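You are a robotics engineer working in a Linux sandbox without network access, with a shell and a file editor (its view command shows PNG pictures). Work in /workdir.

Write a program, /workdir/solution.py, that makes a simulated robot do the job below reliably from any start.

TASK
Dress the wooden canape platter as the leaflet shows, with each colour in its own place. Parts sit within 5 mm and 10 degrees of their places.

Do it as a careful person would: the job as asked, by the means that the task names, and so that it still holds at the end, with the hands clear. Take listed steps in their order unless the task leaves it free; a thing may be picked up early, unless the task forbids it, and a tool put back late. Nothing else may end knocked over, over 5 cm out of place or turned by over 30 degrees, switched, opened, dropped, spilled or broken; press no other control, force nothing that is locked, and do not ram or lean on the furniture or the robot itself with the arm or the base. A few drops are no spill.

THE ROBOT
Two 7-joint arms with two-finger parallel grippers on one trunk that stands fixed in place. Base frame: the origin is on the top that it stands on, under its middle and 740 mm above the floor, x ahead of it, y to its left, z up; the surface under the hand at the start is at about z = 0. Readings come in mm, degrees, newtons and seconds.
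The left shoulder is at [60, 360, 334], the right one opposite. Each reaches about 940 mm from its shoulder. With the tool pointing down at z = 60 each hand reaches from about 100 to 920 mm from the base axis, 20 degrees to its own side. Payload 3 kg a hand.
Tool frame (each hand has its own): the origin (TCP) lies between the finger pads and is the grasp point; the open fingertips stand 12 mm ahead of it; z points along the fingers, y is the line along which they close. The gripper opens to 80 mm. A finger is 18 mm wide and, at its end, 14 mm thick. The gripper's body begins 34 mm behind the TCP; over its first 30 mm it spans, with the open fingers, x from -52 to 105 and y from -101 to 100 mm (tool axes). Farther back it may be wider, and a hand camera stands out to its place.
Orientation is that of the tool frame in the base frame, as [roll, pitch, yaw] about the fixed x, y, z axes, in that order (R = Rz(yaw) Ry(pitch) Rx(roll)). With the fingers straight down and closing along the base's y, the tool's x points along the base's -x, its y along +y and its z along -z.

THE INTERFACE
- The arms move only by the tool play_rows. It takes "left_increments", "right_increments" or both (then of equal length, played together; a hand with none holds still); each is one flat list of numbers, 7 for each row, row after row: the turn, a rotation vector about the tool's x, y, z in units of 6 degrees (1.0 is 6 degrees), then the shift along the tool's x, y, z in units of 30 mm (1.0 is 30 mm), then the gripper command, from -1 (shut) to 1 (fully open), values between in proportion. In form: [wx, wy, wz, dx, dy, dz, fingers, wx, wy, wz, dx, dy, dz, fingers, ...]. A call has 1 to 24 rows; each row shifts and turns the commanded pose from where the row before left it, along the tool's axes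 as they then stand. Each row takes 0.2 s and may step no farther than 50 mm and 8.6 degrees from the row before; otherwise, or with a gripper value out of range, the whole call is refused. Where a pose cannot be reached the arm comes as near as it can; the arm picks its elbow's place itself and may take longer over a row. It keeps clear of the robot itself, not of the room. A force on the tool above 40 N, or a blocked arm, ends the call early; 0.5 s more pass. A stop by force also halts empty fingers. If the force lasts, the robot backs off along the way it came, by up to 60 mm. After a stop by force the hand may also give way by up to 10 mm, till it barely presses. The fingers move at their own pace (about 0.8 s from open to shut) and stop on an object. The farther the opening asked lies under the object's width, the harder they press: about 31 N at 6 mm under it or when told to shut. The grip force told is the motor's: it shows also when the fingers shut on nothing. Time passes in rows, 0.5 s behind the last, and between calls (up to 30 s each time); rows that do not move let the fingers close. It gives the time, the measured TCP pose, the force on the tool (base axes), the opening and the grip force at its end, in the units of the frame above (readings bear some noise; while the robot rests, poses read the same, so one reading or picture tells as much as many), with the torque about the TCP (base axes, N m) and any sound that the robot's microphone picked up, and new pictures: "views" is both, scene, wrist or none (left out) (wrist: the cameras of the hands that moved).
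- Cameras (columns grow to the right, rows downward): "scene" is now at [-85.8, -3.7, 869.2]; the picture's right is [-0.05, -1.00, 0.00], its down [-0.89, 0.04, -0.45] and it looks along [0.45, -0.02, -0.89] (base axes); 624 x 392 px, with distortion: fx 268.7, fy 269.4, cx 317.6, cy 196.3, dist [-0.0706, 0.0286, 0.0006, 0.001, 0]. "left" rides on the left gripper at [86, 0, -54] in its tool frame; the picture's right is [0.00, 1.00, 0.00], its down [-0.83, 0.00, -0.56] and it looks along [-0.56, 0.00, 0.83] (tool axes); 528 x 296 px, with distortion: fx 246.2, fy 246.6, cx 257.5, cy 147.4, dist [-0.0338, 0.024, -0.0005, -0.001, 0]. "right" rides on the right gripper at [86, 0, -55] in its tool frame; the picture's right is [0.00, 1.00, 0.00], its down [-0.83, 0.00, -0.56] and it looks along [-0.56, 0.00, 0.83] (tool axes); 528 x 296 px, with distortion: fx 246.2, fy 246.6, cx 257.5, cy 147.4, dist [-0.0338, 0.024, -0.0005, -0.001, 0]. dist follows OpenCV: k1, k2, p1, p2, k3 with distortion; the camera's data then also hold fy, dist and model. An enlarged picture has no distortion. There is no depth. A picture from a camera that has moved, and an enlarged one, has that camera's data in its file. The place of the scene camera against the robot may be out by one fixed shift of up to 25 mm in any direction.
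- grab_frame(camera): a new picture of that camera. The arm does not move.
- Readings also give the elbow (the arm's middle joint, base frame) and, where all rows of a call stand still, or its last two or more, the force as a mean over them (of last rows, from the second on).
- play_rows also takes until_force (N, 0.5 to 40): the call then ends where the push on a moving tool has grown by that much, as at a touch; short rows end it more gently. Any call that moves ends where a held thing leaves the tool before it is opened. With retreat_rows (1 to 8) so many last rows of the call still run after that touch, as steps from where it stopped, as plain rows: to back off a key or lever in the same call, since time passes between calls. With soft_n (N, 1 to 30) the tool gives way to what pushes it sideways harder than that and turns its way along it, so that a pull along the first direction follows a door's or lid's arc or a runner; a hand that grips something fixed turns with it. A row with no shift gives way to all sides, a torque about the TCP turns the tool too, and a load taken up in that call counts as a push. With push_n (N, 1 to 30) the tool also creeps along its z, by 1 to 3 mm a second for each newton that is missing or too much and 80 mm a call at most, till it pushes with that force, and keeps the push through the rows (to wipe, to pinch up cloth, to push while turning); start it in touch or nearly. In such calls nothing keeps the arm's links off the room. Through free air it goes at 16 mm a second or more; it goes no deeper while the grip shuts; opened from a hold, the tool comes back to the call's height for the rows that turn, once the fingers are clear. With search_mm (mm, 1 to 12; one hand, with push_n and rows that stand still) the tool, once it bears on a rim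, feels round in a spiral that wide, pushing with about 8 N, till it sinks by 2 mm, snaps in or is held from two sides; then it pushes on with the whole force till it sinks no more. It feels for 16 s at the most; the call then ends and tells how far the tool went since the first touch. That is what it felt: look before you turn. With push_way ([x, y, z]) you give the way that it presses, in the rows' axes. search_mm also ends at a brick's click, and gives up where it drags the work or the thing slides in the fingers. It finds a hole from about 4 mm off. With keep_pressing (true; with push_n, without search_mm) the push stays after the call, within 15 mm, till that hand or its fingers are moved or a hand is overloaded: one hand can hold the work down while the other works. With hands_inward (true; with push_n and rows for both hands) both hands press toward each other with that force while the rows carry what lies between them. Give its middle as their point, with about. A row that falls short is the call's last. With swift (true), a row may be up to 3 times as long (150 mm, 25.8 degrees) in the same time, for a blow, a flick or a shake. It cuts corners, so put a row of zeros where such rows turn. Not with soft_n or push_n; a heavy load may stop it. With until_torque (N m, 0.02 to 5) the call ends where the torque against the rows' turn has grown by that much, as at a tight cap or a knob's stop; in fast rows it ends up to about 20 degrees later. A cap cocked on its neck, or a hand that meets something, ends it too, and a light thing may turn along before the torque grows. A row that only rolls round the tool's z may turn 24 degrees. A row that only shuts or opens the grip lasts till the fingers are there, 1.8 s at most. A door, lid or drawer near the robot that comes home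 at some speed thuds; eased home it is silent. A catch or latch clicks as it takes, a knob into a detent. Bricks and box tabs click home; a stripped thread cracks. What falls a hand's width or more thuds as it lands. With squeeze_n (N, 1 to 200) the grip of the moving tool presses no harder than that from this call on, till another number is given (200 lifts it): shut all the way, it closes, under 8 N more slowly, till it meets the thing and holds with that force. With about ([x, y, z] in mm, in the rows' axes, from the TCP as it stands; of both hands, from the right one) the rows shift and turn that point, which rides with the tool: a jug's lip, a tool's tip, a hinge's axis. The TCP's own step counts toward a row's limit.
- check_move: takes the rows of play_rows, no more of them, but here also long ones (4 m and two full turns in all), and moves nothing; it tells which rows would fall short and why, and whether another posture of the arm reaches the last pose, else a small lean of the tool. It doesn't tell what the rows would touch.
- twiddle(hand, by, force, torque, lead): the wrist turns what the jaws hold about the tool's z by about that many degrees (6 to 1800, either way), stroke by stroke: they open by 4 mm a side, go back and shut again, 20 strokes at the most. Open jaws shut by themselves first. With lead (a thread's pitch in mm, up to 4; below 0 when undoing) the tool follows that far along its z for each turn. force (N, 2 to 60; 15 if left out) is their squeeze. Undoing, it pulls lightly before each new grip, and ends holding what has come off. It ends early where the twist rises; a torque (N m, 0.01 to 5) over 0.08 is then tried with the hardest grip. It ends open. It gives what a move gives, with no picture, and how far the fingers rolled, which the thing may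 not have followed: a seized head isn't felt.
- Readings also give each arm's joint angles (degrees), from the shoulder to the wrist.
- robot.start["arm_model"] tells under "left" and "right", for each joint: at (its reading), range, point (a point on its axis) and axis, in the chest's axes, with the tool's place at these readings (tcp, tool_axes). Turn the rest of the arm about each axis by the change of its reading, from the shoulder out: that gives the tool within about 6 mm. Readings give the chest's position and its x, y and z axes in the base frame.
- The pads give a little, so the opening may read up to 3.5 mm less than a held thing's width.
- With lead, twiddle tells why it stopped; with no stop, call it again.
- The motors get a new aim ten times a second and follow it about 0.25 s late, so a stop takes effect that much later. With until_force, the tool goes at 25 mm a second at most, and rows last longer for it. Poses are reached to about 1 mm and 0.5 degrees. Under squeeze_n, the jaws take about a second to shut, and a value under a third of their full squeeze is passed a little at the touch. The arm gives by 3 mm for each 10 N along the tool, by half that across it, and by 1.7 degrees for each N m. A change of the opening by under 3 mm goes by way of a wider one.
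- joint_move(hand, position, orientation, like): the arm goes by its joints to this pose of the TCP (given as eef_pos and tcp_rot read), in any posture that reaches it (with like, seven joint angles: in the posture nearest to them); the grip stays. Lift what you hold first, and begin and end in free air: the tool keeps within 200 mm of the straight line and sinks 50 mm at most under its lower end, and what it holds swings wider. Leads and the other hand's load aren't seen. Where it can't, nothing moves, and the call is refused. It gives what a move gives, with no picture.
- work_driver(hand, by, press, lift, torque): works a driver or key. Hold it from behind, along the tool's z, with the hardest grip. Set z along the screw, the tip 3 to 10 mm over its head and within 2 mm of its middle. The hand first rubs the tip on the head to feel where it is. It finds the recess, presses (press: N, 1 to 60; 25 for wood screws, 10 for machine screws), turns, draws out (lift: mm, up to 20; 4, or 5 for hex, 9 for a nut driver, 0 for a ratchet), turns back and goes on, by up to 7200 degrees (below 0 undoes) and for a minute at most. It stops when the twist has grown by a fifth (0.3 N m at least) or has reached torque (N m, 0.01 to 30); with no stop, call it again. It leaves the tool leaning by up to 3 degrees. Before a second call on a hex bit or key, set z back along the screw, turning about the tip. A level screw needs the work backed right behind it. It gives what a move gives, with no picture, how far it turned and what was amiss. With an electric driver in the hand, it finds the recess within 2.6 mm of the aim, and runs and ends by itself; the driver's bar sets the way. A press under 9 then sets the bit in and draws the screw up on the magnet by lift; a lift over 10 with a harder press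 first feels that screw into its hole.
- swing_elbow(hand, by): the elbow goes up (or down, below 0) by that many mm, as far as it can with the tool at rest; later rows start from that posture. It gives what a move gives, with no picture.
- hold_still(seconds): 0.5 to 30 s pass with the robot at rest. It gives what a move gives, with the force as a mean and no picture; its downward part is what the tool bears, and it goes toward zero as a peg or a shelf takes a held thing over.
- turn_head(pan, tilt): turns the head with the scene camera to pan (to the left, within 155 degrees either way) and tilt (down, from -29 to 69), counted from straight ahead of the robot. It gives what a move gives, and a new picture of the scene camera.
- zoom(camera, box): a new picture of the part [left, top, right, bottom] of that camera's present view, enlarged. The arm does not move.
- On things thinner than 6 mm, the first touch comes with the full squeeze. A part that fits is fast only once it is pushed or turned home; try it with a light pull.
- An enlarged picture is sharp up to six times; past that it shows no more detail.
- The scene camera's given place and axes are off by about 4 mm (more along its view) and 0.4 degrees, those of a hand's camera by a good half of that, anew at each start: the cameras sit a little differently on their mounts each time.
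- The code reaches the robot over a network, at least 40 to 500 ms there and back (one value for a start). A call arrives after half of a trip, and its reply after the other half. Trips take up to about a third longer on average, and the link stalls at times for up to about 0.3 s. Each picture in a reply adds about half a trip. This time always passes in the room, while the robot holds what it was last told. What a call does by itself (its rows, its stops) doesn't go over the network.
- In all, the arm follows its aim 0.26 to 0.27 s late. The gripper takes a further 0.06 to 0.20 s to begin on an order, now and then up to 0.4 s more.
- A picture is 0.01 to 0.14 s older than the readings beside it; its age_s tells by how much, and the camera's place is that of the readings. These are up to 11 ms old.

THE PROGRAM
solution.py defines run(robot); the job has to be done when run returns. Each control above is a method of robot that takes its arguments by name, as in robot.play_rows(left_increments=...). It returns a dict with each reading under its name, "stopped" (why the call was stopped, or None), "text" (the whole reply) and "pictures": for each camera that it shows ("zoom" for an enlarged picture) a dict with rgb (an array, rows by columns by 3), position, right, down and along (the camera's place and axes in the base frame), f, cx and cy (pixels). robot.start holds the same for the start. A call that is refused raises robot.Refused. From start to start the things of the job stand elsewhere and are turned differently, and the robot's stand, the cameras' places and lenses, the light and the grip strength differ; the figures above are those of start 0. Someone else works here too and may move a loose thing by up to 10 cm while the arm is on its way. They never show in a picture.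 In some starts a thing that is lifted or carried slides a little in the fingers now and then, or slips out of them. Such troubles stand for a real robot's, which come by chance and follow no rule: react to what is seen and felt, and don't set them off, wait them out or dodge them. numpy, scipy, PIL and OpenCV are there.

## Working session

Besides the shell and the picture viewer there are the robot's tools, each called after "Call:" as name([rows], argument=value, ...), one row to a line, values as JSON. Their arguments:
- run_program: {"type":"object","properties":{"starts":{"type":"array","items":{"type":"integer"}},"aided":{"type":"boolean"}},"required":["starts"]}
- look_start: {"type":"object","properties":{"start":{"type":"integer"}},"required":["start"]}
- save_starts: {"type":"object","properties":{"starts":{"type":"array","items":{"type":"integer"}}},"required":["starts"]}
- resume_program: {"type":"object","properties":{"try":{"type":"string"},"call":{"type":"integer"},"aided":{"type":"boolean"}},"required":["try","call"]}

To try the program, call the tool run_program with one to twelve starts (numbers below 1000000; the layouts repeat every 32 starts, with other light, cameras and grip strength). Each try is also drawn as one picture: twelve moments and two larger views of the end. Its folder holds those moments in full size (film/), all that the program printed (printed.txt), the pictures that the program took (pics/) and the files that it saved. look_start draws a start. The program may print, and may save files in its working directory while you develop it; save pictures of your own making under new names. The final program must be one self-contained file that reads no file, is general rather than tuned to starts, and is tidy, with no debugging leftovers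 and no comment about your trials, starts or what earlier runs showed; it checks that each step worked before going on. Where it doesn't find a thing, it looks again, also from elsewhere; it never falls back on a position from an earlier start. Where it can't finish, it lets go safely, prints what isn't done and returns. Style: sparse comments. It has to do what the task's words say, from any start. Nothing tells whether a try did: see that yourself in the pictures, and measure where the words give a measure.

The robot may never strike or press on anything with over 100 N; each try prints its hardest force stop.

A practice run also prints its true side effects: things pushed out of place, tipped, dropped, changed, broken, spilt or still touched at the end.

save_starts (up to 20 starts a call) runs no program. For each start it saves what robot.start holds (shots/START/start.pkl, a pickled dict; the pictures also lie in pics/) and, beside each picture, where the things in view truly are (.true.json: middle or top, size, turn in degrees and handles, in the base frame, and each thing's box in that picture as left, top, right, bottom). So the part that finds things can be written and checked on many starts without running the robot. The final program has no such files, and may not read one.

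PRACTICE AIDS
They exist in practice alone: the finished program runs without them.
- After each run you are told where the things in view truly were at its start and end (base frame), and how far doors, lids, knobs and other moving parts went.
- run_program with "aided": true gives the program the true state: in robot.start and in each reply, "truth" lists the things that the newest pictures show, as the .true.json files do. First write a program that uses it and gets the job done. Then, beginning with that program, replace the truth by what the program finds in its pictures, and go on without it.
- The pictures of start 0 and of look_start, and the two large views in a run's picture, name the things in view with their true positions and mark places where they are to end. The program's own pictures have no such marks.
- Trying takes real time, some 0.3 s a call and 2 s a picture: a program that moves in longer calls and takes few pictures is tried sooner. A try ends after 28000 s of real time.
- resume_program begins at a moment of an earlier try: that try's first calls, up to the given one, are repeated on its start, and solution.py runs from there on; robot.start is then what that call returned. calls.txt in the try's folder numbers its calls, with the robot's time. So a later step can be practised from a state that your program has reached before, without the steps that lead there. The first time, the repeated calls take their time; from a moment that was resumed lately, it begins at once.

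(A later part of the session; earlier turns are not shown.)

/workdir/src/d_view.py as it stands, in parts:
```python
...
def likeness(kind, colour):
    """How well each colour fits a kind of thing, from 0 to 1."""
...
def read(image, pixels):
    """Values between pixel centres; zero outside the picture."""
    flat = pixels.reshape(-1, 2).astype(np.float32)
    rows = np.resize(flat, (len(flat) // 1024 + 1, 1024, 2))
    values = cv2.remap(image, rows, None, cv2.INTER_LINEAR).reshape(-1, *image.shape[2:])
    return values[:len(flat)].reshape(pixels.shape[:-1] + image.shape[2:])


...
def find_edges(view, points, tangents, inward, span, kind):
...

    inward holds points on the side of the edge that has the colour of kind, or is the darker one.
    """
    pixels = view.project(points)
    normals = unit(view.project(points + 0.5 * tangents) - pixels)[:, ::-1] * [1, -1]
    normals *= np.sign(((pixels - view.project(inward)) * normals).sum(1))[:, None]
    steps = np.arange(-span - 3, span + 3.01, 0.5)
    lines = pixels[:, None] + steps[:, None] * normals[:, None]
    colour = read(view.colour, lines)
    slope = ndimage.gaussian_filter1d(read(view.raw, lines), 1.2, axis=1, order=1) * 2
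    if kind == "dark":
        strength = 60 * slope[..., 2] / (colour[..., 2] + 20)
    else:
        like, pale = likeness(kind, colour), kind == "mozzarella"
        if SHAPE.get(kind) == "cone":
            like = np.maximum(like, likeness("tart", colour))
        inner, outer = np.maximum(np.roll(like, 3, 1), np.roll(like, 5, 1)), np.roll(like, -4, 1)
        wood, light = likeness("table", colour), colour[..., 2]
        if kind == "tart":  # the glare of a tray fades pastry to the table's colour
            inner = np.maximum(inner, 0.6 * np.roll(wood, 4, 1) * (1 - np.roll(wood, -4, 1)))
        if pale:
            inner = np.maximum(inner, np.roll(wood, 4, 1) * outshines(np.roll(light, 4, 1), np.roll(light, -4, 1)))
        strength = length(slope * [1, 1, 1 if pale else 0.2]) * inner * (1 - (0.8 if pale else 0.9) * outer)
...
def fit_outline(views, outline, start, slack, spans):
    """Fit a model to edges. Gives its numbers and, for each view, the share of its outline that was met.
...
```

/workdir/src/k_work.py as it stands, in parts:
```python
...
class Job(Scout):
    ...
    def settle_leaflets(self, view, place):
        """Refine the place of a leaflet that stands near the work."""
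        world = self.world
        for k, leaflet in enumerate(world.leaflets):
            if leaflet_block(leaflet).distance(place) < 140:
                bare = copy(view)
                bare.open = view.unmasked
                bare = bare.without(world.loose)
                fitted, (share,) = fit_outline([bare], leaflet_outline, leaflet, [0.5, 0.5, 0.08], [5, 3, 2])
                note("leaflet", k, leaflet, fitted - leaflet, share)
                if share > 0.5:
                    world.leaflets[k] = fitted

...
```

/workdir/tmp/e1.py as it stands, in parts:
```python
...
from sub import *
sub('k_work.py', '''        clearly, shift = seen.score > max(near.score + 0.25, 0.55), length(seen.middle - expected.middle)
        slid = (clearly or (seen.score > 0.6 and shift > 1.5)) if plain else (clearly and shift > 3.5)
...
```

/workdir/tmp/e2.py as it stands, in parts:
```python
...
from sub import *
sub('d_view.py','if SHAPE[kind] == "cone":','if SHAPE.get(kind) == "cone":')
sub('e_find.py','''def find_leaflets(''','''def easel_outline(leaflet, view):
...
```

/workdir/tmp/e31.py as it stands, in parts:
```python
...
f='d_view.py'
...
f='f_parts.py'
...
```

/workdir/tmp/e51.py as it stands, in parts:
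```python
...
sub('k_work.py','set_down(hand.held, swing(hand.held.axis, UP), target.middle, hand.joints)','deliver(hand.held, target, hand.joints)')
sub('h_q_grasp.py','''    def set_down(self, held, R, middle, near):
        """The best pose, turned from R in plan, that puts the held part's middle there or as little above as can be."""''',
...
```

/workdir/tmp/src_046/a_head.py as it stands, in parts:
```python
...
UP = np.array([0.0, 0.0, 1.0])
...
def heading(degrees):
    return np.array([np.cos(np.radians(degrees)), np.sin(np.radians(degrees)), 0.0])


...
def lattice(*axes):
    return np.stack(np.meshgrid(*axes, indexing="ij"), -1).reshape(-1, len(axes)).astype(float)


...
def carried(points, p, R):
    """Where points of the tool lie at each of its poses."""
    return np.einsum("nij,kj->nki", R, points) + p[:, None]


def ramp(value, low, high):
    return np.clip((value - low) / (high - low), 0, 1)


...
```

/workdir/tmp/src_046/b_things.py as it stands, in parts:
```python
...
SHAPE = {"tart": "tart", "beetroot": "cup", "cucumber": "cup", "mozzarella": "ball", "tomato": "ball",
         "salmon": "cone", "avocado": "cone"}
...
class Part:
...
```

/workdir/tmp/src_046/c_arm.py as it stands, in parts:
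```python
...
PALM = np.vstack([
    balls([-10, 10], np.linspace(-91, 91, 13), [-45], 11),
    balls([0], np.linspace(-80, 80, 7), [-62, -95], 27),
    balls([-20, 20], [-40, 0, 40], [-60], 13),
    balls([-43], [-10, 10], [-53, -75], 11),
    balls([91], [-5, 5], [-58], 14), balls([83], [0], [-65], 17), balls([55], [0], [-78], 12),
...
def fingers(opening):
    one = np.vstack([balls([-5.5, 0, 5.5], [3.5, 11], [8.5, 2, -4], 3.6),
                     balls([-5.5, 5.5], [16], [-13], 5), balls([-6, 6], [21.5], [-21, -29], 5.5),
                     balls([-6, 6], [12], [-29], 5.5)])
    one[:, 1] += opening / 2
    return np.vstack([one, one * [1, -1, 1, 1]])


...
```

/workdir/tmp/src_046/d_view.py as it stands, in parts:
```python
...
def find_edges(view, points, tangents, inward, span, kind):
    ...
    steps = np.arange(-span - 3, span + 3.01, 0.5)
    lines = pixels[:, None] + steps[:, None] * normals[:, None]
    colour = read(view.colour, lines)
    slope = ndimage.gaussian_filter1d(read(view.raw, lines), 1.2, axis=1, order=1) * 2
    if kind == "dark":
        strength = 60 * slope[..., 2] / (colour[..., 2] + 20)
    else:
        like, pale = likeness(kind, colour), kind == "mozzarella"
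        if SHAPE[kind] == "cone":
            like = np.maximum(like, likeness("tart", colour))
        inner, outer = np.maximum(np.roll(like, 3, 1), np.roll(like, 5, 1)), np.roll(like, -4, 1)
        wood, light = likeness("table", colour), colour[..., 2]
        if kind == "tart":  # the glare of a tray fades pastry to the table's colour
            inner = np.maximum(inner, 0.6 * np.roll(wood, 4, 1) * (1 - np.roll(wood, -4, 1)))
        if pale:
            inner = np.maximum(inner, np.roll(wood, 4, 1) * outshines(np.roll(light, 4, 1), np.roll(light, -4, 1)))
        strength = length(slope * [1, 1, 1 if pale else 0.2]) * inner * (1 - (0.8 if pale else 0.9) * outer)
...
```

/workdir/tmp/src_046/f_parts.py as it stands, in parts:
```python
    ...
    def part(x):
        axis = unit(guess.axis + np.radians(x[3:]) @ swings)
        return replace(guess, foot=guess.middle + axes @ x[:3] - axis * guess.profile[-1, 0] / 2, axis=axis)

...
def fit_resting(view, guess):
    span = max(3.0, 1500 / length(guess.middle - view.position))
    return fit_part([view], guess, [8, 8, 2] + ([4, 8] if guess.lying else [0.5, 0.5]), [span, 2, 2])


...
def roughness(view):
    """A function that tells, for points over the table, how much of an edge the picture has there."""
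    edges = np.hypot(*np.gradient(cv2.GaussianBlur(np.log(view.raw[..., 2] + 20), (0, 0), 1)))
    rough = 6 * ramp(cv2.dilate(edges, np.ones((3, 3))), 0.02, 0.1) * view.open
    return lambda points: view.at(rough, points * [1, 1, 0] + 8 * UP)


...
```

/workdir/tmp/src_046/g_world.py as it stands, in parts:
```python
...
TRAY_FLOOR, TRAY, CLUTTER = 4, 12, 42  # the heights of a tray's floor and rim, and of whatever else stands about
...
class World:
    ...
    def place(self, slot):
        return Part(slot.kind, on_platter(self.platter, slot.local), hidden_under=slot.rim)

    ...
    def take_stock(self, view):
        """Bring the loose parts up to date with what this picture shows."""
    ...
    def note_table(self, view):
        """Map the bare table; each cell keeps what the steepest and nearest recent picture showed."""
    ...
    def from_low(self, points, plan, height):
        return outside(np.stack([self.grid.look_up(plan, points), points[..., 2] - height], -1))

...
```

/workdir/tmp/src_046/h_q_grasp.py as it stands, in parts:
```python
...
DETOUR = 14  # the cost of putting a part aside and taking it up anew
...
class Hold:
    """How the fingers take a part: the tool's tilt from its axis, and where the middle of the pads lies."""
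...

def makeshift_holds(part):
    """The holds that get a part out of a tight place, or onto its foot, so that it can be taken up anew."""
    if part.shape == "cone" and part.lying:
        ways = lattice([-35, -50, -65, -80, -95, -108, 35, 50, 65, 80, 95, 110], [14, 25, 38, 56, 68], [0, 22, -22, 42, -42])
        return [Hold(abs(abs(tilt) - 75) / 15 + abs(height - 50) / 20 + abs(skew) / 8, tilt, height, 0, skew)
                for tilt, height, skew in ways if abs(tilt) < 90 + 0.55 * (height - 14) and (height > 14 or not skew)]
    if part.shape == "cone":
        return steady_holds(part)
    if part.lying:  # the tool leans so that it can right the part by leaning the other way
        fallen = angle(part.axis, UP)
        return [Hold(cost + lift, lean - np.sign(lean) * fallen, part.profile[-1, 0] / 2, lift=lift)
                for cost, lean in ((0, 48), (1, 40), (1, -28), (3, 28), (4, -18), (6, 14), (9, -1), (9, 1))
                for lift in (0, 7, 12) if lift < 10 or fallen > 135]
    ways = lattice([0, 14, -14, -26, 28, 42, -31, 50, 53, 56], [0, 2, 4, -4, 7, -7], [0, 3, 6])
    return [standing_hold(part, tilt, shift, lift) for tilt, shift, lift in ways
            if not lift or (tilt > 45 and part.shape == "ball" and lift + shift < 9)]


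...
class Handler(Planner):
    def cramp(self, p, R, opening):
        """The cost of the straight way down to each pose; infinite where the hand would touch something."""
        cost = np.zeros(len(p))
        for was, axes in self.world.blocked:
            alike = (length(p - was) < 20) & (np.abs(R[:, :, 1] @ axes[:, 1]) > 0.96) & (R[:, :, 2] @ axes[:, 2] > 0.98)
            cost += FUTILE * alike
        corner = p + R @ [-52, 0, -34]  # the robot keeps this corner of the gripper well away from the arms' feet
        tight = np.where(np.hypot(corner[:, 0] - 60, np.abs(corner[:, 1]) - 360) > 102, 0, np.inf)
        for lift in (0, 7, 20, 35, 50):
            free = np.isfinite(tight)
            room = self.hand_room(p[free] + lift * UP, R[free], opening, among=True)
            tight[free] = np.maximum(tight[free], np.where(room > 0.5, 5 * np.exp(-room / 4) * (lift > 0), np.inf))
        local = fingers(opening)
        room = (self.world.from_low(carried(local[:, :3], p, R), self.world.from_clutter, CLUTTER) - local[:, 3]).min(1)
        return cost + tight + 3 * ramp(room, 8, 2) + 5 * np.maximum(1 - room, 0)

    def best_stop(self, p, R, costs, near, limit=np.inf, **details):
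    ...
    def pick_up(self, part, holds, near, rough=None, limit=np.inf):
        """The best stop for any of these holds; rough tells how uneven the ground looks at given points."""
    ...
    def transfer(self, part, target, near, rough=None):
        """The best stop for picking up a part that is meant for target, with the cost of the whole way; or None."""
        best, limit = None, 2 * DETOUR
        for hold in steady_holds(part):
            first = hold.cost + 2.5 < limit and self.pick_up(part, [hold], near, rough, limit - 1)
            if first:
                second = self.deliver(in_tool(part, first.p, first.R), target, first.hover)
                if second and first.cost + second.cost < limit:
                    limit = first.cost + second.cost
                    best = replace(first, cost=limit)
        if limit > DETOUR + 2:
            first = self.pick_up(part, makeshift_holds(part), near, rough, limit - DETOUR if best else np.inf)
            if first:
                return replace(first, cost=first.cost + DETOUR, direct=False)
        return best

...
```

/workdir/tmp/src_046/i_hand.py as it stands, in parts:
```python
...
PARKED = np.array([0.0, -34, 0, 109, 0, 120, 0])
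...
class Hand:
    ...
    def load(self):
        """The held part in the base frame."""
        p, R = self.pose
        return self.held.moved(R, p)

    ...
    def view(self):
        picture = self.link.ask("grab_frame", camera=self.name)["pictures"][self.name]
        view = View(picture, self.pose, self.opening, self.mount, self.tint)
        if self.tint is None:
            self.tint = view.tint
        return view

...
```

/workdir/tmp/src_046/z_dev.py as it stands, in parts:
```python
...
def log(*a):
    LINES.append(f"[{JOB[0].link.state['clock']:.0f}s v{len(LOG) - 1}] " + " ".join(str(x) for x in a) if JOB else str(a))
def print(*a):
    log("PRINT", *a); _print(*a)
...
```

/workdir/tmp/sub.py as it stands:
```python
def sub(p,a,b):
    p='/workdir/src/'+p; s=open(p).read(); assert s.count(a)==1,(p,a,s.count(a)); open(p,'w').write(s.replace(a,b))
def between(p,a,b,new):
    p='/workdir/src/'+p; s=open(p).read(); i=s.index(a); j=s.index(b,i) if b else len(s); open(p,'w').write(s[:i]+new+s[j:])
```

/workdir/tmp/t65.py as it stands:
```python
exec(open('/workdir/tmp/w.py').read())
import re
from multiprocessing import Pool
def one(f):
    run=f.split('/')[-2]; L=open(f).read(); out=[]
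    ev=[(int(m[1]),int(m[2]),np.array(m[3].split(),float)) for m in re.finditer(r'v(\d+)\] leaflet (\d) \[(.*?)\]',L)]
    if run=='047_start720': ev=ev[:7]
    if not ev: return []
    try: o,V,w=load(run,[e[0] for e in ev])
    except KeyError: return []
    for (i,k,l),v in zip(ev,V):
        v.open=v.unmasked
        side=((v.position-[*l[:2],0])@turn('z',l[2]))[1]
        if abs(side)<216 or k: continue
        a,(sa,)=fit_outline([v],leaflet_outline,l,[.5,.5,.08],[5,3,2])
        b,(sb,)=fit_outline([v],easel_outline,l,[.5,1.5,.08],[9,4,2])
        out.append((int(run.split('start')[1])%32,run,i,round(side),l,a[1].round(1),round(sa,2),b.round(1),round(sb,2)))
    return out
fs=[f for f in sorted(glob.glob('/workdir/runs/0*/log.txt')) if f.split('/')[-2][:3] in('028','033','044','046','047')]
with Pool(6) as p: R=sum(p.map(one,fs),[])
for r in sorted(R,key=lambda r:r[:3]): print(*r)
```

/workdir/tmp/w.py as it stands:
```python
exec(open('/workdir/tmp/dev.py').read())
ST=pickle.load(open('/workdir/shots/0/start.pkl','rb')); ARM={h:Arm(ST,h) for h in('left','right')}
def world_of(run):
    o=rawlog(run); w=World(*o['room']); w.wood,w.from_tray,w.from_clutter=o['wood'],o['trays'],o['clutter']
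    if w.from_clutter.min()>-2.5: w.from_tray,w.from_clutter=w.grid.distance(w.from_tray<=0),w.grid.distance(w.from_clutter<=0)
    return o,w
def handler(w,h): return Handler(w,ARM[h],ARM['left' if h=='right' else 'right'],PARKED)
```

View /workdir/tmp/g.png

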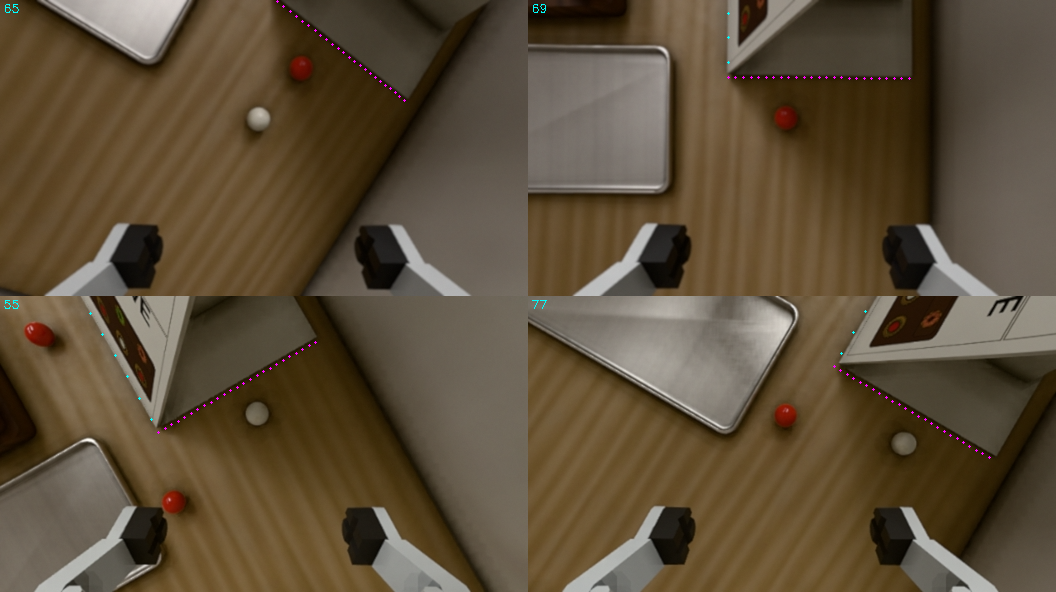

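```bash
cd /workdir; cat > tmp/e3.py <<'E'
import sys; sys.path.insert(0,'/workdir/tmp')
from sub import *
sub('d_view.py','if SHAPE.get(kind) == "cone":','if SHAPE[kind] == "cone":')
sub('d_view.py','''    colour = read(view.colour, lines)
    slope = ndimage.gaussian_filter1d(read(view.raw, lines), 1.2, axis=1, order=1) * 2
''','''    colour, raw = read(view.colour, lines), read(view.raw, lines)
    slope = ndimage.gaussian_filter1d(raw, 1.2, axis=1, order=1) * 2
''')
sub('d_view.py','''    else:
        like, pale = likeness(kind, colour)''','''    elif kind == "table":  # it is warmer than paper, in light or shade
        strength = -200 * ndimage.gaussian_filter1d((raw[..., 0] + raw[..., 1]) / (raw[..., 2] + 5), 2, axis=1, order=1)
    else:
        like, pale = likeness(kind, colour)''')
E
python tmp/e3.py; sed -i "s/if run=='047_start720': ev=ev\[:7\]/ev=ev[:7]/" tmp/t65.py; python tmp/t65.py 2>&1 | awk '{print}' | sed 's/_start/ /; s/  */ /g' | python -c "
import sys,re
last=None
for l in sys.stdin:
    t=re.sub(r'[\[\]]',' ',l).split()
    if t[0]!=last: print(); print(t[0],end=': ')
    last=t[0]; print(f'{t[2]}{\"L\" if int(t[4])>0 else \"R\"} {t[6]}>{t[11]}({t[13]})',end='  ')
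"
```

```text
0: 640L -15.6>-13.2(1.0)  640R -15.6>-13.3(0.42)  672L -10.9>-13.4(1.0)  672R -10.9>-11.2(0.49)  
1: 705R 12.9>15.(0.77)  705L 12.9>14.1(0.87)  705L 12.9>13.5(0.91)  
2: 642L -100.8>-100.5(0.91)  642R -100.8>-98.4(0.87)  
3: 643L 17.4>18.3(1.0)  707L 19.3>18.1(1.0)  
4: 644R 1.>0.9(0.49)  644L 0.8>-0.7(0.87)  644L 0.8>-0.5(0.87)  644L 0.8>-0.6(1.0)  
5: 645R 3.5>1.5(0.56)  645L 3.5>-0.5(0.85)  709R 2.6>1.3(0.56)  709L 2.6>-1.3(0.91)  
6: 646R -352.2>-349.(1.0)  646R -352.1>-349.1(1.0)  646R -352.1>-348.5(0.87)  646R -352.1>-349.(1.0)  678R -349.4>-349.(0.77)  678R -349.4>-348.9(1.0)  678L -349.4>-350.(0.8)  678L -349.4>-349.4(0.7)  
7: 711R -38.2>-31.6(0.87)  711R -38.2>-32.(0.85)  711L -38.2>-33.(0.95)  
8: 648L -150.>-147.8(1.0)  648R -150.>-146.5(0.69)  
9: 713R -100.8>-99.1(1.0)  713R -100.8>-99.7(0.87)  
10: 714L -0.5>-0.6(0.67)  
11: 651L -9.8>-7.(1.0)  
12: 652R -99.6>-99.8(0.77)  652R -99.6>-98.9(0.88)  652R -99.6>-99.6(0.0)  652L -99.7>-100.1(0.78)  
13: 653R -104.4>-102.6(0.8)  
15: 719L 5.>5.(1.0)  719R 5.1>6.5(1.0)  719L 5.1>4.7(0.83)  
16: 720L -113.4>-118.3(0.62)  720L -113.4>-118.5(0.67)  720L -113.4>-118.8(0.67)  720L -113.4>-118.5(0.67)  
17: 657L -52.8>-51.4(0.87)  657R -52.8>-50.(0.88)  
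18: 722R -3.8>0.4(0.63)  722L -3.8>-0.8(0.83)  
19: 659R -399.5>-399.1(0.79)  659R -399.5>-399.1(0.91)  659R -399.5>-400.2(0.86)  
20: 660L -105.3>-103.6(0.69)  
22: 662R -201.9>-199.7(0.87)  662R -201.9>-199.5(0.77)  662L -201.9>-200.9(0.67)  
23: 663R -101.2>-99.3(0.85)  663L -101.2>-100.5(1.0)  
24: 664R 1.9>1.4(0.56)  664R 1.9>1.2(0.95)  
25: 665R -2.8>0.9(1.0)  665L -2.8>-1.3(0.62)  
26: 666R 49.4>51.4(0.83)  
27: 667L -100.7>-100.5(1.0)  667L -100.8>-101.2(0.85)  
28: 668R -103.7>-103.7(0.56)  668R -103.7>-102.(0.87)  668L -103.7>-103.2(0.67)  
29: 669R -5.9>1.1(0.87)  
30: 734R 0.9>0.5(0.87)  
31: 735L -138.9>-137.5(0.78)  
```

```bash
cd /workdir; sed 's/abs(side)<216 or k/k/; s/ev=ev\[:7\]/ev=ev[:12]/' tmp/t65.py | sed 's/out.append(.*/out.append((int(run.split("start")[1])%32,run,i,round(side),l,(a-l).round(1),round(sa,2),(b-l).round(1),round(sb,2))) if sb>.5 and (abs(b-l)[0]>1.0 or abs(b-l)[2]>.2 or (abs(side)<216 and abs(b-l)[1]>.7)) else None/' > tmp/t66.py; python tmp/t66.py 2>&1 | sed 's/  */ /g'
```

```text
0 044_start640 18 123 [578.8 -15.9 -1.4] [-0.8 0.3 0. ] 0.69 [-0.7 1.7 0. ] 0.75
0 044_start640 45 -181 [578. -15.6 -1.4] [0.5 0. 0. ] 0.66 [0.5 1.3 0. ] 0.66
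0 044_start640 52 -82 [578.5 -15.5 -1.4] [0.2 0.1 0. ] 0.69 [0.3 1.5 0. ] 0.75
0 044_start640 56 -190 [578.7 -15.4 -1.3] [0.4 0.1 0. ] 0.57 [0.4 2.4 0. ] 0.91
0 046_start672 18 178 [577.4 -10.9 -0.9] [ 0.4 -0.2 -0. ] 0.47 [ 0.4 -2.4 -0. ] 0.87
0 046_start672 75 115 [577.6 -10.9 -0.9] [ 0.2 -0.2 -0. ] 0.86 [ 0.2 -1.2 -0. ] 0.9
2 044_start642 64 -104 [ 584.3 -100.8 -0. ] [-0.6 0.1 -0. ] 0.8 [-0.6 0.8 -0. ] 0.87
3 044_start643 80 -113 [565.7 17.4 -2.3] [-0.2 0.2 0. ] 0.69 [-0.2 1.6 0. ] 0.76
4 044_start644 48 -120 [583.3 1. 0.1] [ 0.4 -0.2 0. ] 0.82 [ 0.4 -0.7 0. ] 0.91
5 044_start645 73 179 [583.3 3.5 0.2] [ 0.2 -0. -0. ] 0.47 [ 0.2 -3.8 -0. ] 0.8
5 047_start709 16 105 [583.3 2.7 0.1] [ 0.1 0. -0. ] 0.67 [ 0.2 -1.8 -0. ] 0.8
5 047_start709 77 118 [583.6 2.6 0. ] [-0.2 -0.1 0. ] 0.56 [-0.2 -1.9 -0. ] 0.69
6 044_start646 67 -99 [ 531.1 -352.2 -0.1] [0.8 0.2 0. ] 0.73 [0.8 1.1 0. ] 0.73
7 047_start711 68 138 [588.5 -38.2 0.8] [ 0.1 0. -0. ] 0.82 [-0. 3.5 0. ] 0.69
7 047_start711 76 194 [588.5 -38.2 0.8] [-0. -0. -0.] 0.53 [-0. 4.2 0. ] 0.71
11 044_start651 41 -130 [577.6 -9.8 -0.2] [0.5 0.1 0. ] 0.53 [0.6 3.5 0. ] 0.73
11 044_start651 59 -81 [577.6 -9.8 -0.2] [0.6 0. 0. ] 0.53 [0.7 2.2 0. ] 0.6
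13 044_start653 46 -164 [ 589.6 -104.6 0.3] [-0.1 0.2 -0. ] 0.88 [-0.1 1.1 -0. ] 1.0
14 047_start718 40 76 [ 483.3 -597.9 0.3] [ 0.6 -0.1 -0. ] 0.76 [ 0.6 -1.2 -0. ] 0.78
14 047_start718 80 121 [ 483.8 -598.3 0.2] [ 0.4 -0.2 -0. ] 0.65 [ 0.4 -1.7 -0. ] 0.71
15 047_start719 51 -54 [585.1 5.1 -0.4] [0.3 0.1 0. ] 0.77 [0.3 1.3 0. ] 0.85
15 047_start719 64 126 [585.4 5.1 -0.4] [ 0.3 -0.1 -0. ] 0.76 [ 0.3 -0.8 -0. ] 0.76
16 047_start720 52 70 [ 577.2 -113.3 2.5] [-0.3 0. -0. ] 0.67 [-0.1 -2.1 -0. ] 0.72
16 047_start720 77 -79 [ 576.7 -113.3 2.6] [-0.4 -0.1 -0. ] 0.67 [-0.4 -1.1 -0. ] 0.72
17 044_start657 70 -76 [584.7 -52.8 0.4] [-0.4 0.1 -0. ] 0.75 [-0.4 1.3 -0. ] 0.81
17 044_start657 74 190 [584.3 -52.7 0.4] [ 0.2 0.5 -0. ] 0.79 [ 0.2 1.1 -0. ] 1.0
18 047_start722 70 116 [585.9 -3.8 -0.2] [-0.9 0. -0. ] 0.53 [-1.1 2.7 0. ] 0.63
20 046_start660 50 20 [ 583.8 -105.6 -0.3] [-1. 0.2 0. ] 0.68 [-1. 2. 0.] 0.68
20 046_start660 73 154 [ 582.8 -105.5 -0.3] [ 0.2 0.2 -0. ] 0.73 [ 0.2 0.9 -0. ] 0.73
21 046_start661 73 -22 [575.1 -54.3 -3.5] [-0. 0.1 -0. ] 0.7 [ 0.1 0.8 -0. ] 0.74
24 046_start664 52 -116 [583.4 1.9 0.3] [ 0.6 -0.2 -0. ] 0.85 [ 0.6 -1.1 -0. ] 0.9
24 046_start664 65 159 [584. 1.6 0.3] [-0.2 -0.2 0. ] 0.75 [-0.2 -1.4 0. ] 1.0
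24 046_start664 70 59 [583.7 1.4 0.3] [ 0.5 -0.1 -0. ] 0.82 [ 0.5 -0.7 -0. ] 0.82
24 046_start664 74 -36 [584.2 1.3 0.2] [-0.4 0.1 0. ] 0.83 [-0.3 1.1 0. ] 0.92
24 046_start664 78 147 [583.8 1.4 0.2] [ 0.3 -0.3 -0. ] 0.69 [ 0.3 -1.7 -0. ] 0.81
25 046_start665 36 -96 [584. -3. 0.2] [ 0.1 0.2 -0. ] 0.83 [ 0.1 1.3 -0. ] 0.89
26 046_start666 69 -112 [584. 49.4 -0. ] [-0.5 0.1 -0. ] 0.75 [-0.5 1.2 -0. ] 0.81
26 046_start666 75 128 [583.5 49.3 -0.1] [ 0.2 -0.1 -0. ] 0.76 [ 0.2 -0.7 -0. ] 0.75
26 046_start666 76 17 [583.7 49.2 -0.1] [0.5 0.1 0. ] 0.81 [ 0.5 0.7 -0. ] 0.88
29 046_start669 72 113 [583.7 -5.9 0.1] [-0.2 0.2 0. ] 0.59 [-0.2 1.9 0. ] 0.69
30 047_start734 73 149 [583.6 1. 0.1] [ 0.7 -0.3 -0. ] 0.75 [ 0.6 -1.4 -0. ] 0.81
30 047_start734 74 183 [584.2 0.7 0. ] [-0.1 -0.4 0. ] 0.94 [-0.2 -1.1 0. ] 1.0
30 047_start734 92 177 [584.1 0.3 0. ] [-0.1 -0.3 0. ] 0.85 [-0.1 -0.9 0. ] 0.85
30 047_start734 93 138 [584. 0. 0.] [ 0.3 -0.2 -0. ] 0.83 [ 0.3 -0.9 -0. ] 0.72
31 047_start735 44 -28 [ 585.1 -139.4 -0.1] [0.5 0.1 0. ] 0.81 [0.5 1. 0. ] 0.88
31 047_start735 48 -182 [ 585.6 -139.3 -0.1] [-0. 0.4 0. ] 0.53 [-0. 2.3 0. ] 0.87
```

```bash
cd /workdir; cat > tmp/e4.py <<'E'
import sys; sys.path.insert(0,'/workdir/tmp')
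from sub import *
sub('k_work.py','fit_outline([bare], leaflet_outline, leaflet, [0.5, 0.5, 0.08], [5, 3, 2])','fit_outline([bare], easel_outline, leaflet, [0.5, 1.5, 0.08], [9, 4, 2])')
E
python tmp/e4.py; nproc; cat > tmp/t67.py <<'E'
exec(open('/workdir/tmp/w.py').read())
import re
from multiprocessing import Pool
def one(f):
    run=f.split('/')[-2]; L=open(f).read(); out=[]
    ev=[(int(m[1]),m[2],m[3],float(m[4])) for m in re.finditer(r'v(\d+)\] plan (\w+) \w+ \[(.*?)\] \(np.float64\((.*?)\).*\n.*?hover',L)]
    for i,kind,at,cost in ev:
        o,V,w=load(run,[i,i+1])
        w.wood,w.from_tray,w.from_clutter=o['wood'],o['trays'],o['clutter']; w.doubt[:]=25
        w.take_stock(V[0])
        p=V[1].tool[0]-65*UP; R=V[1].tool[1]; B=PALM[:,:3]@R.T+p
        g=w.from_low(B,w.from_clutter,22)-PALM[:,3]
        if g.min()<20: out.append((int(run.split('start')[1])%32,run,i,kind,at,cost,g.min().round(1),B[g.argmin()].round()))
    return out
fs=[f for f in sorted(glob.glob('/workdir/runs/0*/log.txt')) if f.split('/')[-2][:3] in('044','046','047')]
with Pool(8) as p: R=sum(p.map(one,fs,1),[])
for r in sorted(R,key=lambda r:r[:3]): print(*r)
E
time OMP_NUM_THREADS=1 python tmp/t67.py
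```

```text
2
0 046_start672 91 salmon 367.9 410.   11.9 5.1 17.6 [429. 323.  40.]
3 044_start643 68 tomato  222.7 -335.2   10.7 4.5 17.2 [ 284. -253.   53.]
5 047_start709 81 salmon 287.7 399.7  13.4 8.9 6.6 [342. 511.  30.]
18 047_start722 80 avocado 520.5 103.8  12.  20.4 19.1 [444. 178.  40.]
22 046_start662 71 avocado 636.5  78.8  12.1 17.2 14.4 [552. 122.  41.]
25 046_start665 74 avocado 454.  348.9  11.1 6.7 19.0 [460. 418.  46.]
28 046_start668 86 salmon 545.7  35.1  11.9 12.0 14.5 [451.  76.  35.]
real	4m36.413s
user	9m2.006s
sys	0m3.274s
```

```bash
cd /workdir; cat > tmp/e5.py <<'E'
import sys; sys.path.insert(0,'/workdir/tmp')
from sub import *
sub('h_q_grasp.py','''        local = fingers(opening)
        room = (self.world.from_low(carried(local[:, :3], p, R), self.world.from_clutter, CLUTTER) - local[:, 3]).min(1)
        return cost + tight + 3 * ramp(room, 8, 2) + 5 * np.maximum(1 - room, 0)
''','''        room, beside = ((self.world.from_low(carried(local[:, :3], p, R), self.world.from_clutter, top) - local[:, 3]).min(1)
                        for local, top in ((fingers(opening), CLUTTER), (PALM, CLUTTER / 2)))
        cost += 25 * ramp(beside, 18, 8)  # a thing with a wide top reaches out beyond its place on the map
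        return cost + tight + 3 * ramp(room, 8, 2) + 5 * np.maximum(1 - room, 0)
''')
E
python tmp/e5.py; cat > tmp/t68.py <<'E'
exec(open('/workdir/tmp/w.py').read())
def setup(run,i):
    o,V,w=load(run,[i]); w.wood,w.from_tray,w.from_clutter=o['wood'],o['trays'],o['clutter']; w.doubt[:]=25
    for s in w.slots[:12]: s.filled=True
    w.take_stock(V[0]); return w,V[0]
def show(s): return s and (round(s.cost,1),s.direct,s.p.round(),s.R[:,2].round(2),s.R[:,1].round(2),round(s.opening))
if __name__=='__main__':
    w,v=setup('047_start709',81); part=w.loose[0]
    print(show(handler(w,'left').transfer(part,w.place(w.slots[15]),PARKED,roughness(v))))
    w,v=setup('047_start720',100); part=[p for p in w.loose if p.kind=='salmon'][0]; print(w.back)
    for y in (-116,-117.5,-118.5,-119.5):
        w.leaflets[0][1]=y; t=time.time()
        print(y,show(handler(w,'left').pick_up(part,makeshift_holds(part),PARKED,roughness(v))),time.time()-t)
E
python tmp/t68.py
```

```text
(np.float64(9.5), True, array([296., 415.,  24.]), array([-0.38, -0.19, -0.9 ]), array([ 0.87, -0.4 , -0.28]), 46)Traceback (most recent call last):
  File "/workdir/tmp/t68.py", line 10, in <module>
    w,v=setup('047_start720',100); part=[p for p in w.loose if p.kind=='salmon'][0]; print(w.back)
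                                        ~~~~~~~~~~~~~~~~~~~~~~~~~~~~~~~~~~~~~~~~^^^
IndexError: list index out of range
```

```bash
cd /workdir; python - <<'E'
s=open('/workdir/tmp/t68.py').read()
s=s.replace("part=[p for p in w.loose if p.kind=='salmon'][0]; print(w.back)","ax=np.sin(np.radians(79.5))*heading(-131.5)+np.cos(np.radians(79.5))*UP; part=fit_resting(v,Part('salmon',np.array([656,121,11.5])-45*ax,ax)); w.loose.append(part); w.note_table(v); print(w.back,part.middle,part.axis,part.score)")
open('/workdir/tmp/t68.py','w').write(s)
E
python tmp/t68.py
```

```text
(np.float64(9.5), True, array([296., 415.,  24.]), array([-0.38, -0.19, -0.9 ]), array([ 0.87, -0.4 , -0.28]), 46)
787.0 [654.51 120.66  11.69] [-0.65 -0.74  0.19] 0.967741935483871
-116 None 1.2136867046356201
-117.5 (np.float64(15.2), True, array([668., 136.,  19.]), array([ 0.  , -0.35, -0.94]), array([ 0.95, -0.3 ,  0.11]), 51) 1.2571022510528564
-118.5 (np.float64(14.5), True, array([668., 136.,  19.]), array([ 0.  , -0.35, -0.94]), array([ 0.95, -0.3 ,  0.11]), 51) 1.240661859512329
-119.5 (np.float64(13.9), True, array([668., 136.,  19.]), array([ 0.  , -0.35, -0.94]), array([ 0.95, -0.3 ,  0.11]), 51) 1.2588822841644287
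```

```bash
cd /workdir; cat > tmp/t69.py <<'E'
__name__='x'
exec(open('/workdir/tmp/t68.py').read())
w,v=setup('047_start720',100); ax=np.sin(np.radians(79.5))*heading(-131.5)+np.cos(np.radians(79.5))*UP; part=fit_resting(v,Part('salmon',np.array([656,121,11.5])-45*ax,ax)); w.loose.append(part); w.note_table(v)
def holds():
    ways = lattice([-35, -50, -65, -80, -95, -108, 35, 50, 65, 80, 95, 110], [14, 25, 38, 56, 68], [0, 22, -22, 42, -42])
    ways=ways+np.random.uniform(-1,1,3)*[7,5,8]*(ways!=0)
    return [Hold(abs(abs(tilt) - 75) / 15 + abs(height - 50) / 20 + abs(skew) / 8, tilt, height, 0, skew)
                for tilt, height, skew in ways if abs(tilt) < 90 + 0.55 * (height - 14) and (height > 19 or not skew)]
for y in (-118,-116,-113,-110):
    w.leaflets[0][1]=y
    for k in range(4): print(y,show(handler(w,'left').pick_up(part,holds(),PARKED,roughness(v))))
E
python tmp/t69.py
```

```text
-118 (np.float64(16.3), True, array([659., 127.,  20.]), array([-0.03, -0.45, -0.89]), array([ 0.96, -0.25,  0.1 ]), 58)
-118 None
-118 None
-118 None
-116 None
-116 None
-116 None
-116 (np.float64(18.0), True, array([667., 137.,  23.]), array([ 0.15, -0.4 , -0.9 ]), array([ 0.9 , -0.33,  0.29]), 40)
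-113 None
-113 (np.float64(18.8), True, array([670., 139.,  23.]), array([ 0.14, -0.42, -0.9 ]), array([ 0.89, -0.34,  0.29]), 38)
-113 None
-113 None
-110 None
-110 None
-110 None
-110 None
```

```bash
cd /workdir; cat > tmp/e6.py <<'E'
import sys; sys.path.insert(0,'/workdir/tmp')
from sub import *
sub('h_q_grasp.py','''def makeshift_holds(part):
    """The holds that get a part out of a tight place, or onto its foot, so that it can be taken up anew."""
''','''def makeshift_holds(part, between=0):
    """The holds that get a part out of a tight place, or onto its foot, so that it can be taken up anew.

    between (-1 to 1) adds holds on a cone that lie between the usual ones.
    """
''')
sub('h_q_grasp.py','''        return [Hold(abs(abs(tilt) - 75) / 15''','''        ways = np.unique(np.vstack([ways, ways + (ways != 0) * [7, 4, 8] * between]), axis=0)
        return [Hold(abs(abs(tilt) - 75) / 15''')
sub('h_q_grasp.py','(height > 14 or not skew)','(height > 19 or not skew)')
sub('h_q_grasp.py','''            first = self.pick_up(part, makeshift_holds(part), near, rough, limit - DETOUR if best else np.inf)
''','''            holds = makeshift_holds(part, self.random.uniform(-1, 1, 3) * (part.kind in self.world.tumbled))
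            first = self.pick_up(part, holds, near, rough, limit - DETOUR if best else np.inf)
''')
E
python tmp/e6.py; grep -h -B5 -A3 "not caught" runs/04[67]*/log.txt | grep -v "leaflet" | cut -c1-150
```

```text
[164s v23] plan tart left [97.2 78.6  6.8] (np.float64(6.5), True, array([-46.,   8., -88.]), 73)
[168s v24] hover tart left [97.6 78.2  6.7] tilt 0.0 yaw 52.6 score 1.00  
[174s v24] lowered [ 0.3  0.4 11.1] True
[185s v24] lowered [ 0.2 -0.2  0. ] False
[189s v24] shut 0.2
[192s v24] PRINT the tart was not caught
[200s v25] plan tart left [380.7 256.2  10.3] (np.float64(3.5), True, array([-24.,   4., -97.]), 73)
[205s v26] hover tart left [381.7 255.9  10.4] tilt 0.0 yaw -164.7 score 1.00  
[214s v26] lowered [-0.3  0.1  0.2] False
--
[598s v58] placed mozzarella right [ 360.  -235.1   46.9] tilt 0.0 yaw -116.6 score 0.72  | off [-0.4  0.8  0. ]
[628s v59] plan tomato right [ 487.5 -602.2   10.8] (np.float64(3.3), True, array([-24.,  -0., -97.]), 47)
[634s v60] hover tomato right [ 487.7 -602.3   10.9] tilt 0.0 yaw 84.9 score 1.00  
[644s v60] lowered [ 0.1  0.1 -0.1] False
[647s v60] shut 0.0
[650s v60] PRINT the tomato was not caught
[681s v62] plan tomato right [ 389.5 -622.2   10.8] (np.float64(3.3), True, array([-21.,  12., -97.]), 47)
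[688s v63] hover tomato right [ 390.1 -622.2   10.7] tilt 0.0 yaw 77.1 score 1.00  
[697s v63] lowered [0.4 0.7 0.4] False
--
[179s v21] placed tart right [382.9  48.5  22.2] tilt 0.0 yaw 65.7 score 1.00  | off [-0.3 -0.5 -0. ]
[189s v22] plan tart right [378.9 389.4   9.5] (np.float64(5.0), True, array([  8.,  23., -97.]), 73)
[196s v23] hover tart right [378.9 389.5   7.6] tilt 0.1 yaw 102.9 score 0.71  
[207s v23] lowered [ 0.9 -0.5  1.6] False
[212s v23] shut 6.7
[216s v23] PRINT the tart was not caught
[235s v24] plan tart left [580.8 390.3   7.2] (np.float64(2.1), True, array([   0.,   -0., -100.]), 73)
[241s v25] hover tart left [581.8 389.5   7. ] tilt 0.0 yaw -146.3 score 0.94  
[252s v25] lowered [ 0.4  0.1 -0.7] False
--
[106s v17] placed tart left [360.5 108.6  22.2] tilt 0.0 yaw -25.4 score 0.97  | off [ 0.6  0.4 -0. ]
[111s v18] plan tart left [348.6 304.1  10.3] (np.float64(4.2), True, array([-18.,  16., -97.]), 73)
[117s v19] hover tart left [349.2 303.8  10.2] tilt 0.0 yaw -139.6 score 1.00  
[126s v19] lowered [ 0.4 -0.7 -0.4] False
[131s v19] shut 0.0
[134s v19] PRINT the tart was not caught
[144s v20] plan tart right [ 97.5 198.4   7.4] (np.float64(5.4), True, array([-19.,  16., -97.]), 73)
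[152s v21] hover tart right [ 97.3 198.7   7. ] tilt 0.1 yaw -116.9 score 0.89  
[162s v21] lowered [ 0.3  1.  -1. ] False
--
[381s v32] placed tart right [ 261.8 -707.2   22.2] tilt 0.0 yaw -114.4 score 1.00  | off [ 1.   0.7 -0. ]
[401s v33] plan beetroot right [ 175.2 -682.6   10.4] (np.float64(4.7), True, array([-41.,  24., -88.]), 53)
[407s v34] hover beetroot right [ 175.6 -684.5   10.1] tilt 0.1 yaw -17.5 score 0.87  
[417s v34] lowered [-0.2 -0.2  0.2] False
[421s v34] shut 0.0
[424s v34] PRINT the beetroot was not caught
[448s v36] way up beetroot [0. 0. 1.]
[448s v36] plan beetroot right [  35.1 -895.1   10.9] (np.float64(4.9), True, array([-44.,  16., -88.]), 53)
[453s v37] hover beetroot right [  35.6 -895.2   10.3] tilt 0.0 yaw 83.2 score 0.83  
--
[91s v16] plan tart right [188.1 131.7   7.4] (np.float64(2.4), True, array([   0.,    0., -100.]), 73)
[96s v17] hover tart right [188.4 132.3   7.2] tilt 0.1 yaw -107.0 score 0.97  
[102s v17] lowered [-0.4  0.7  8.6] True
[110s v17] lowered [-0.1  0.3 -0.2] False
[114s v17] shut 0.1
[117s v17] PRINT the tart was not caught
[124s v18] plan tart right [329.4 341.6  10.7] (np.float64(3.1), True, array([   0.,   -0., -100.]), 73)
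[129s v19] hover tart right [329.7 342.1  10.5] tilt 0.0 yaw -36.0 score 0.85  
[138s v19] lowered [ 0.  -0.4 -0.6] False
--
[269s v27] placed tart left [ 308.3 -189.    22.3] tilt 0.0 yaw 148.2 score 1.00  | off [-0.8 -1.4  0. ]
[279s v28] plan tart left [596.9 264.7   7.2] (np.float64(2.1), True, array([   0.,   -0., -100.]), 73)
[285s v29] hover tart left [597.4 264.2   7. ] tilt 0.1 yaw 154.4 score 0.97  
[296s v29] lowered [ 0.  -0.4  0. ] False
[302s v29] shut 0.0
[306s v29] PRINT the tart was not caught
[315s v31] plan tart left [516.3 260.9   7.1] (np.float64(2.4), True, array([   0.,   -0., -100.]), 73)
[321s v32] hover tart left [516.9 259.5   6.9] tilt 0.0 yaw 106.2 score 0.94  
[333s v32] lowered [-0.1  0.4 -0.8] False
```

```bash
cd /workdir; grep -h -B6 -A1 "slipped\|does not go" runs/047_start{713,734}/log.txt | grep -v "leaflet\|placed" | cut -c1-170; grep -h -B3 -A2 "gone from" runs/047_start722/log.txt | cut -c1-150; grep stock runs/047_start722/log.txt | grep "salmon\|avoc"; python tmp/t51.py 047; grep -h "real" runs/047*/log.txt
```

```text
[394s v41] plan beetroot right [ 269.6 -507.5   10.8] (np.float64(4.4), True, array([-36.,  30., -88.]), 53)
[401s v42] hover beetroot right [ 269.8 -508.2   10.3] tilt 0.1 yaw 105.9 score 0.90  
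[411s v42] lowered [-0.   0.1  0.8] False
[414s v42] shut 28.3
[417s v42] stopped play_rows stopped in row 7 (right hand): the held thing left the tool; the commanded pose is now the measured one
[419s v42] left 0.0
[419s v42] PRINT the beetroot slipped out of the fingers
[427s v43] platter [ 399.3 -100.2  -88.2] 0.86 1.1673422614744986
--
[958s v85] plan avocado left [526.3  53.   11.9] (np.float64(11.8), True, array([ 23.,   1., -97.]), 49)
[970s v86] hover avocado left [526.2  52.1  11.9] tilt 80.5 yaw 95.8 score 0.86  
[981s v86] lowered [ 0.2 -0.9  0.5] True
[984s v86] shut 30.3
[986s v86] stopped play_rows stopped in row 7 (left hand): the held thing left the tool; the commanded pose is now the measured one
[988s v86] left 0.1
[988s v86] PRINT the avocado slipped out of the fingers
[996s v87] platter [ 398.7 -100.8  -87.8] 0.83 0.3023616641803521
--
[1071s v91] plan avocado right [ 238.3 -112.7   12.7] (np.float64(3.0), True, array([-42., -24., -88.]), 55)
[1076s v92] hover avocado right [ 237.4 -113.4   12.7] tilt 78.9 yaw 29.6 score 0.92  
[1086s v92] lowered [-0.9 -0.8  0.2] False
[1090s v92] shut 28.8
[1092s v92] stopped play_rows stopped in row 7 (right hand): the held thing left the tool; the commanded pose is now the measured one
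[1094s v92] left 0.1
[1094s v92] PRINT the avocado slipped out of the fingers
[1099s v93] platter [ 398.7 -100.6  -87.9] 0.87 0.07626291458229302
--
[368s v39] plan beetroot right [ 280.5 -149.    10. ] (np.float64(3.4), True, array([-12., -21., -97.]), 53)
[374s v40] hover beetroot right [ 281.2 -148.3    9.2] tilt 0.1 yaw -21.6 score 0.70  
[384s v40] lowered [1.1 0.  0. ] False
[387s v40] shut 27.8
[392s v40] stopped joint_move stopped (right hand): the held thing left the tool; the commanded pose is now the measured one
[394s v40] left 0.0
[394s v40] PRINT the beetroot slipped out of the fingers
[398s v41] platter [390.8   0.3 -90.1] 0.94 1.4073235133787383
--
[946s v80] hover avocado left [650.5 291.3  11.3] tilt 79.4 yaw -177.7 score 0.98  
[957s v80] lowered [0.2 0.1 1.3] True
[959s v80] shut 28.9
[976s v81] held avocado left [433.7 -35.4 131.4] tilt 0.4 yaw -126.4 score 0.08  | shift(tool) [0.1 0.3 0.4] prior tilt 0.4 yaw -116.8  open 27.0 s0 0.08
[982s v81] lowered [ 1.3 -0.5 23.8] True
[991s v82] platter [389.9   0.1 -89.9] 0.85 0.14631678433136402
[991s v82] PRINT the avocado does not go into its place
[991s v82] aside [233.7  -8.6  27.2]
[703s v71] aside [199.2 -47.   19. ]
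[716s v71] lowered [ 0.1 -0.7  0.4] False
[729s v72] leaflet 0 [585.   -3.8  -0.2] [-0.8  0.3  0. ] 0.2
[729s v72] PRINT the salmon has gone from its place
[743s v73] leaflet 0 [585.   -3.8  -0.2] [-0.1  0.   0. ] 0.0
[743s v73] plan salmon left [684.6 308.5  11.2] (np.float64(17.9), False, array([   4.,   -1., -100.]), 55)
--
[777s v74] shut 29.2
[779s v74] aside [265.4  89.6  16.6]
[794s v74] lowered [-0.6 -0.8  1.7] True
[805s v75] PRINT the avocado has gone from its place
[820s v76] plan avocado left [467.1 349.3  11.4] (np.float64(4.5), True, array([-38., -29., -88.]), 51)
[828s v77] hover avocado left [466.6 349.1  11.4] tilt 78.4 yaw 33.1 score 0.98  
[80s v15]   stock salmon [684.6 308.7  11.3] tilt 80.6 yaw -92.1 1.00 426
[80s v15]   stock avocado [467.  349.4  11.5] tilt 77.9 yaw 32.3 0.98 453
[80s v15]   stock avocado [533.6 106.   11.5] tilt 79.5 yaw -85.1 0.65 542
[80s v15]   stock salmon [540.9 140.   11.2] tilt 83.0 yaw 34.2 0.56 559
tart 48 mean [ 0.03 -0.02  0.02 -0.04  0.19  0.06  0.82] sd [0.72 0.59 0.73 0.58 0.52 0.33 0.46] max off 2.2
cup 48 mean [ 0.24 -0.08  0.19 -0.02  0.12  0.04  0.91] sd [0.59 0.89 0.52 0.63 0.71 0.35 0.57] max off 2.2
ball 48 mean [ 0.24  0.24  0.05  0.03 -0.28  0.04  0.97] sd [0.78 0.53 0.61 0.59 0.7  0.63 0.56] max off 2.3
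cone 48 mean [ 0.43  0.18  0.05 -0.06  0.6  -0.04  1.02] sd [0.64 0.63 0.53 0.64 0.97 0.7  0.58] max off 2.5
[1068s v92] real 1218 cpu 156 MB 169
[1229s v116] real 1449 cpu 190 MB 139
[924s v85] real 986 cpu 104 MB 140
[836s v80] real 915 cpu 117 MB 153
[1223s v103] real 1431 cpu 210 MB 173
[991s v84] real 1045 cpu 115 MB 137
[1385s v94] real 1762 cpu 387 MB 175
[829s v80] real 903 cpu 91 MB 154
[1618s v133] real 1879 cpu 438 MB 140
[1112s v94] real 1331 cpu 184 MB 165
[1237s v97] real 1373 cpu 176 MB 154
[1179s v88] real 1286 cpu 150 MB 173
```

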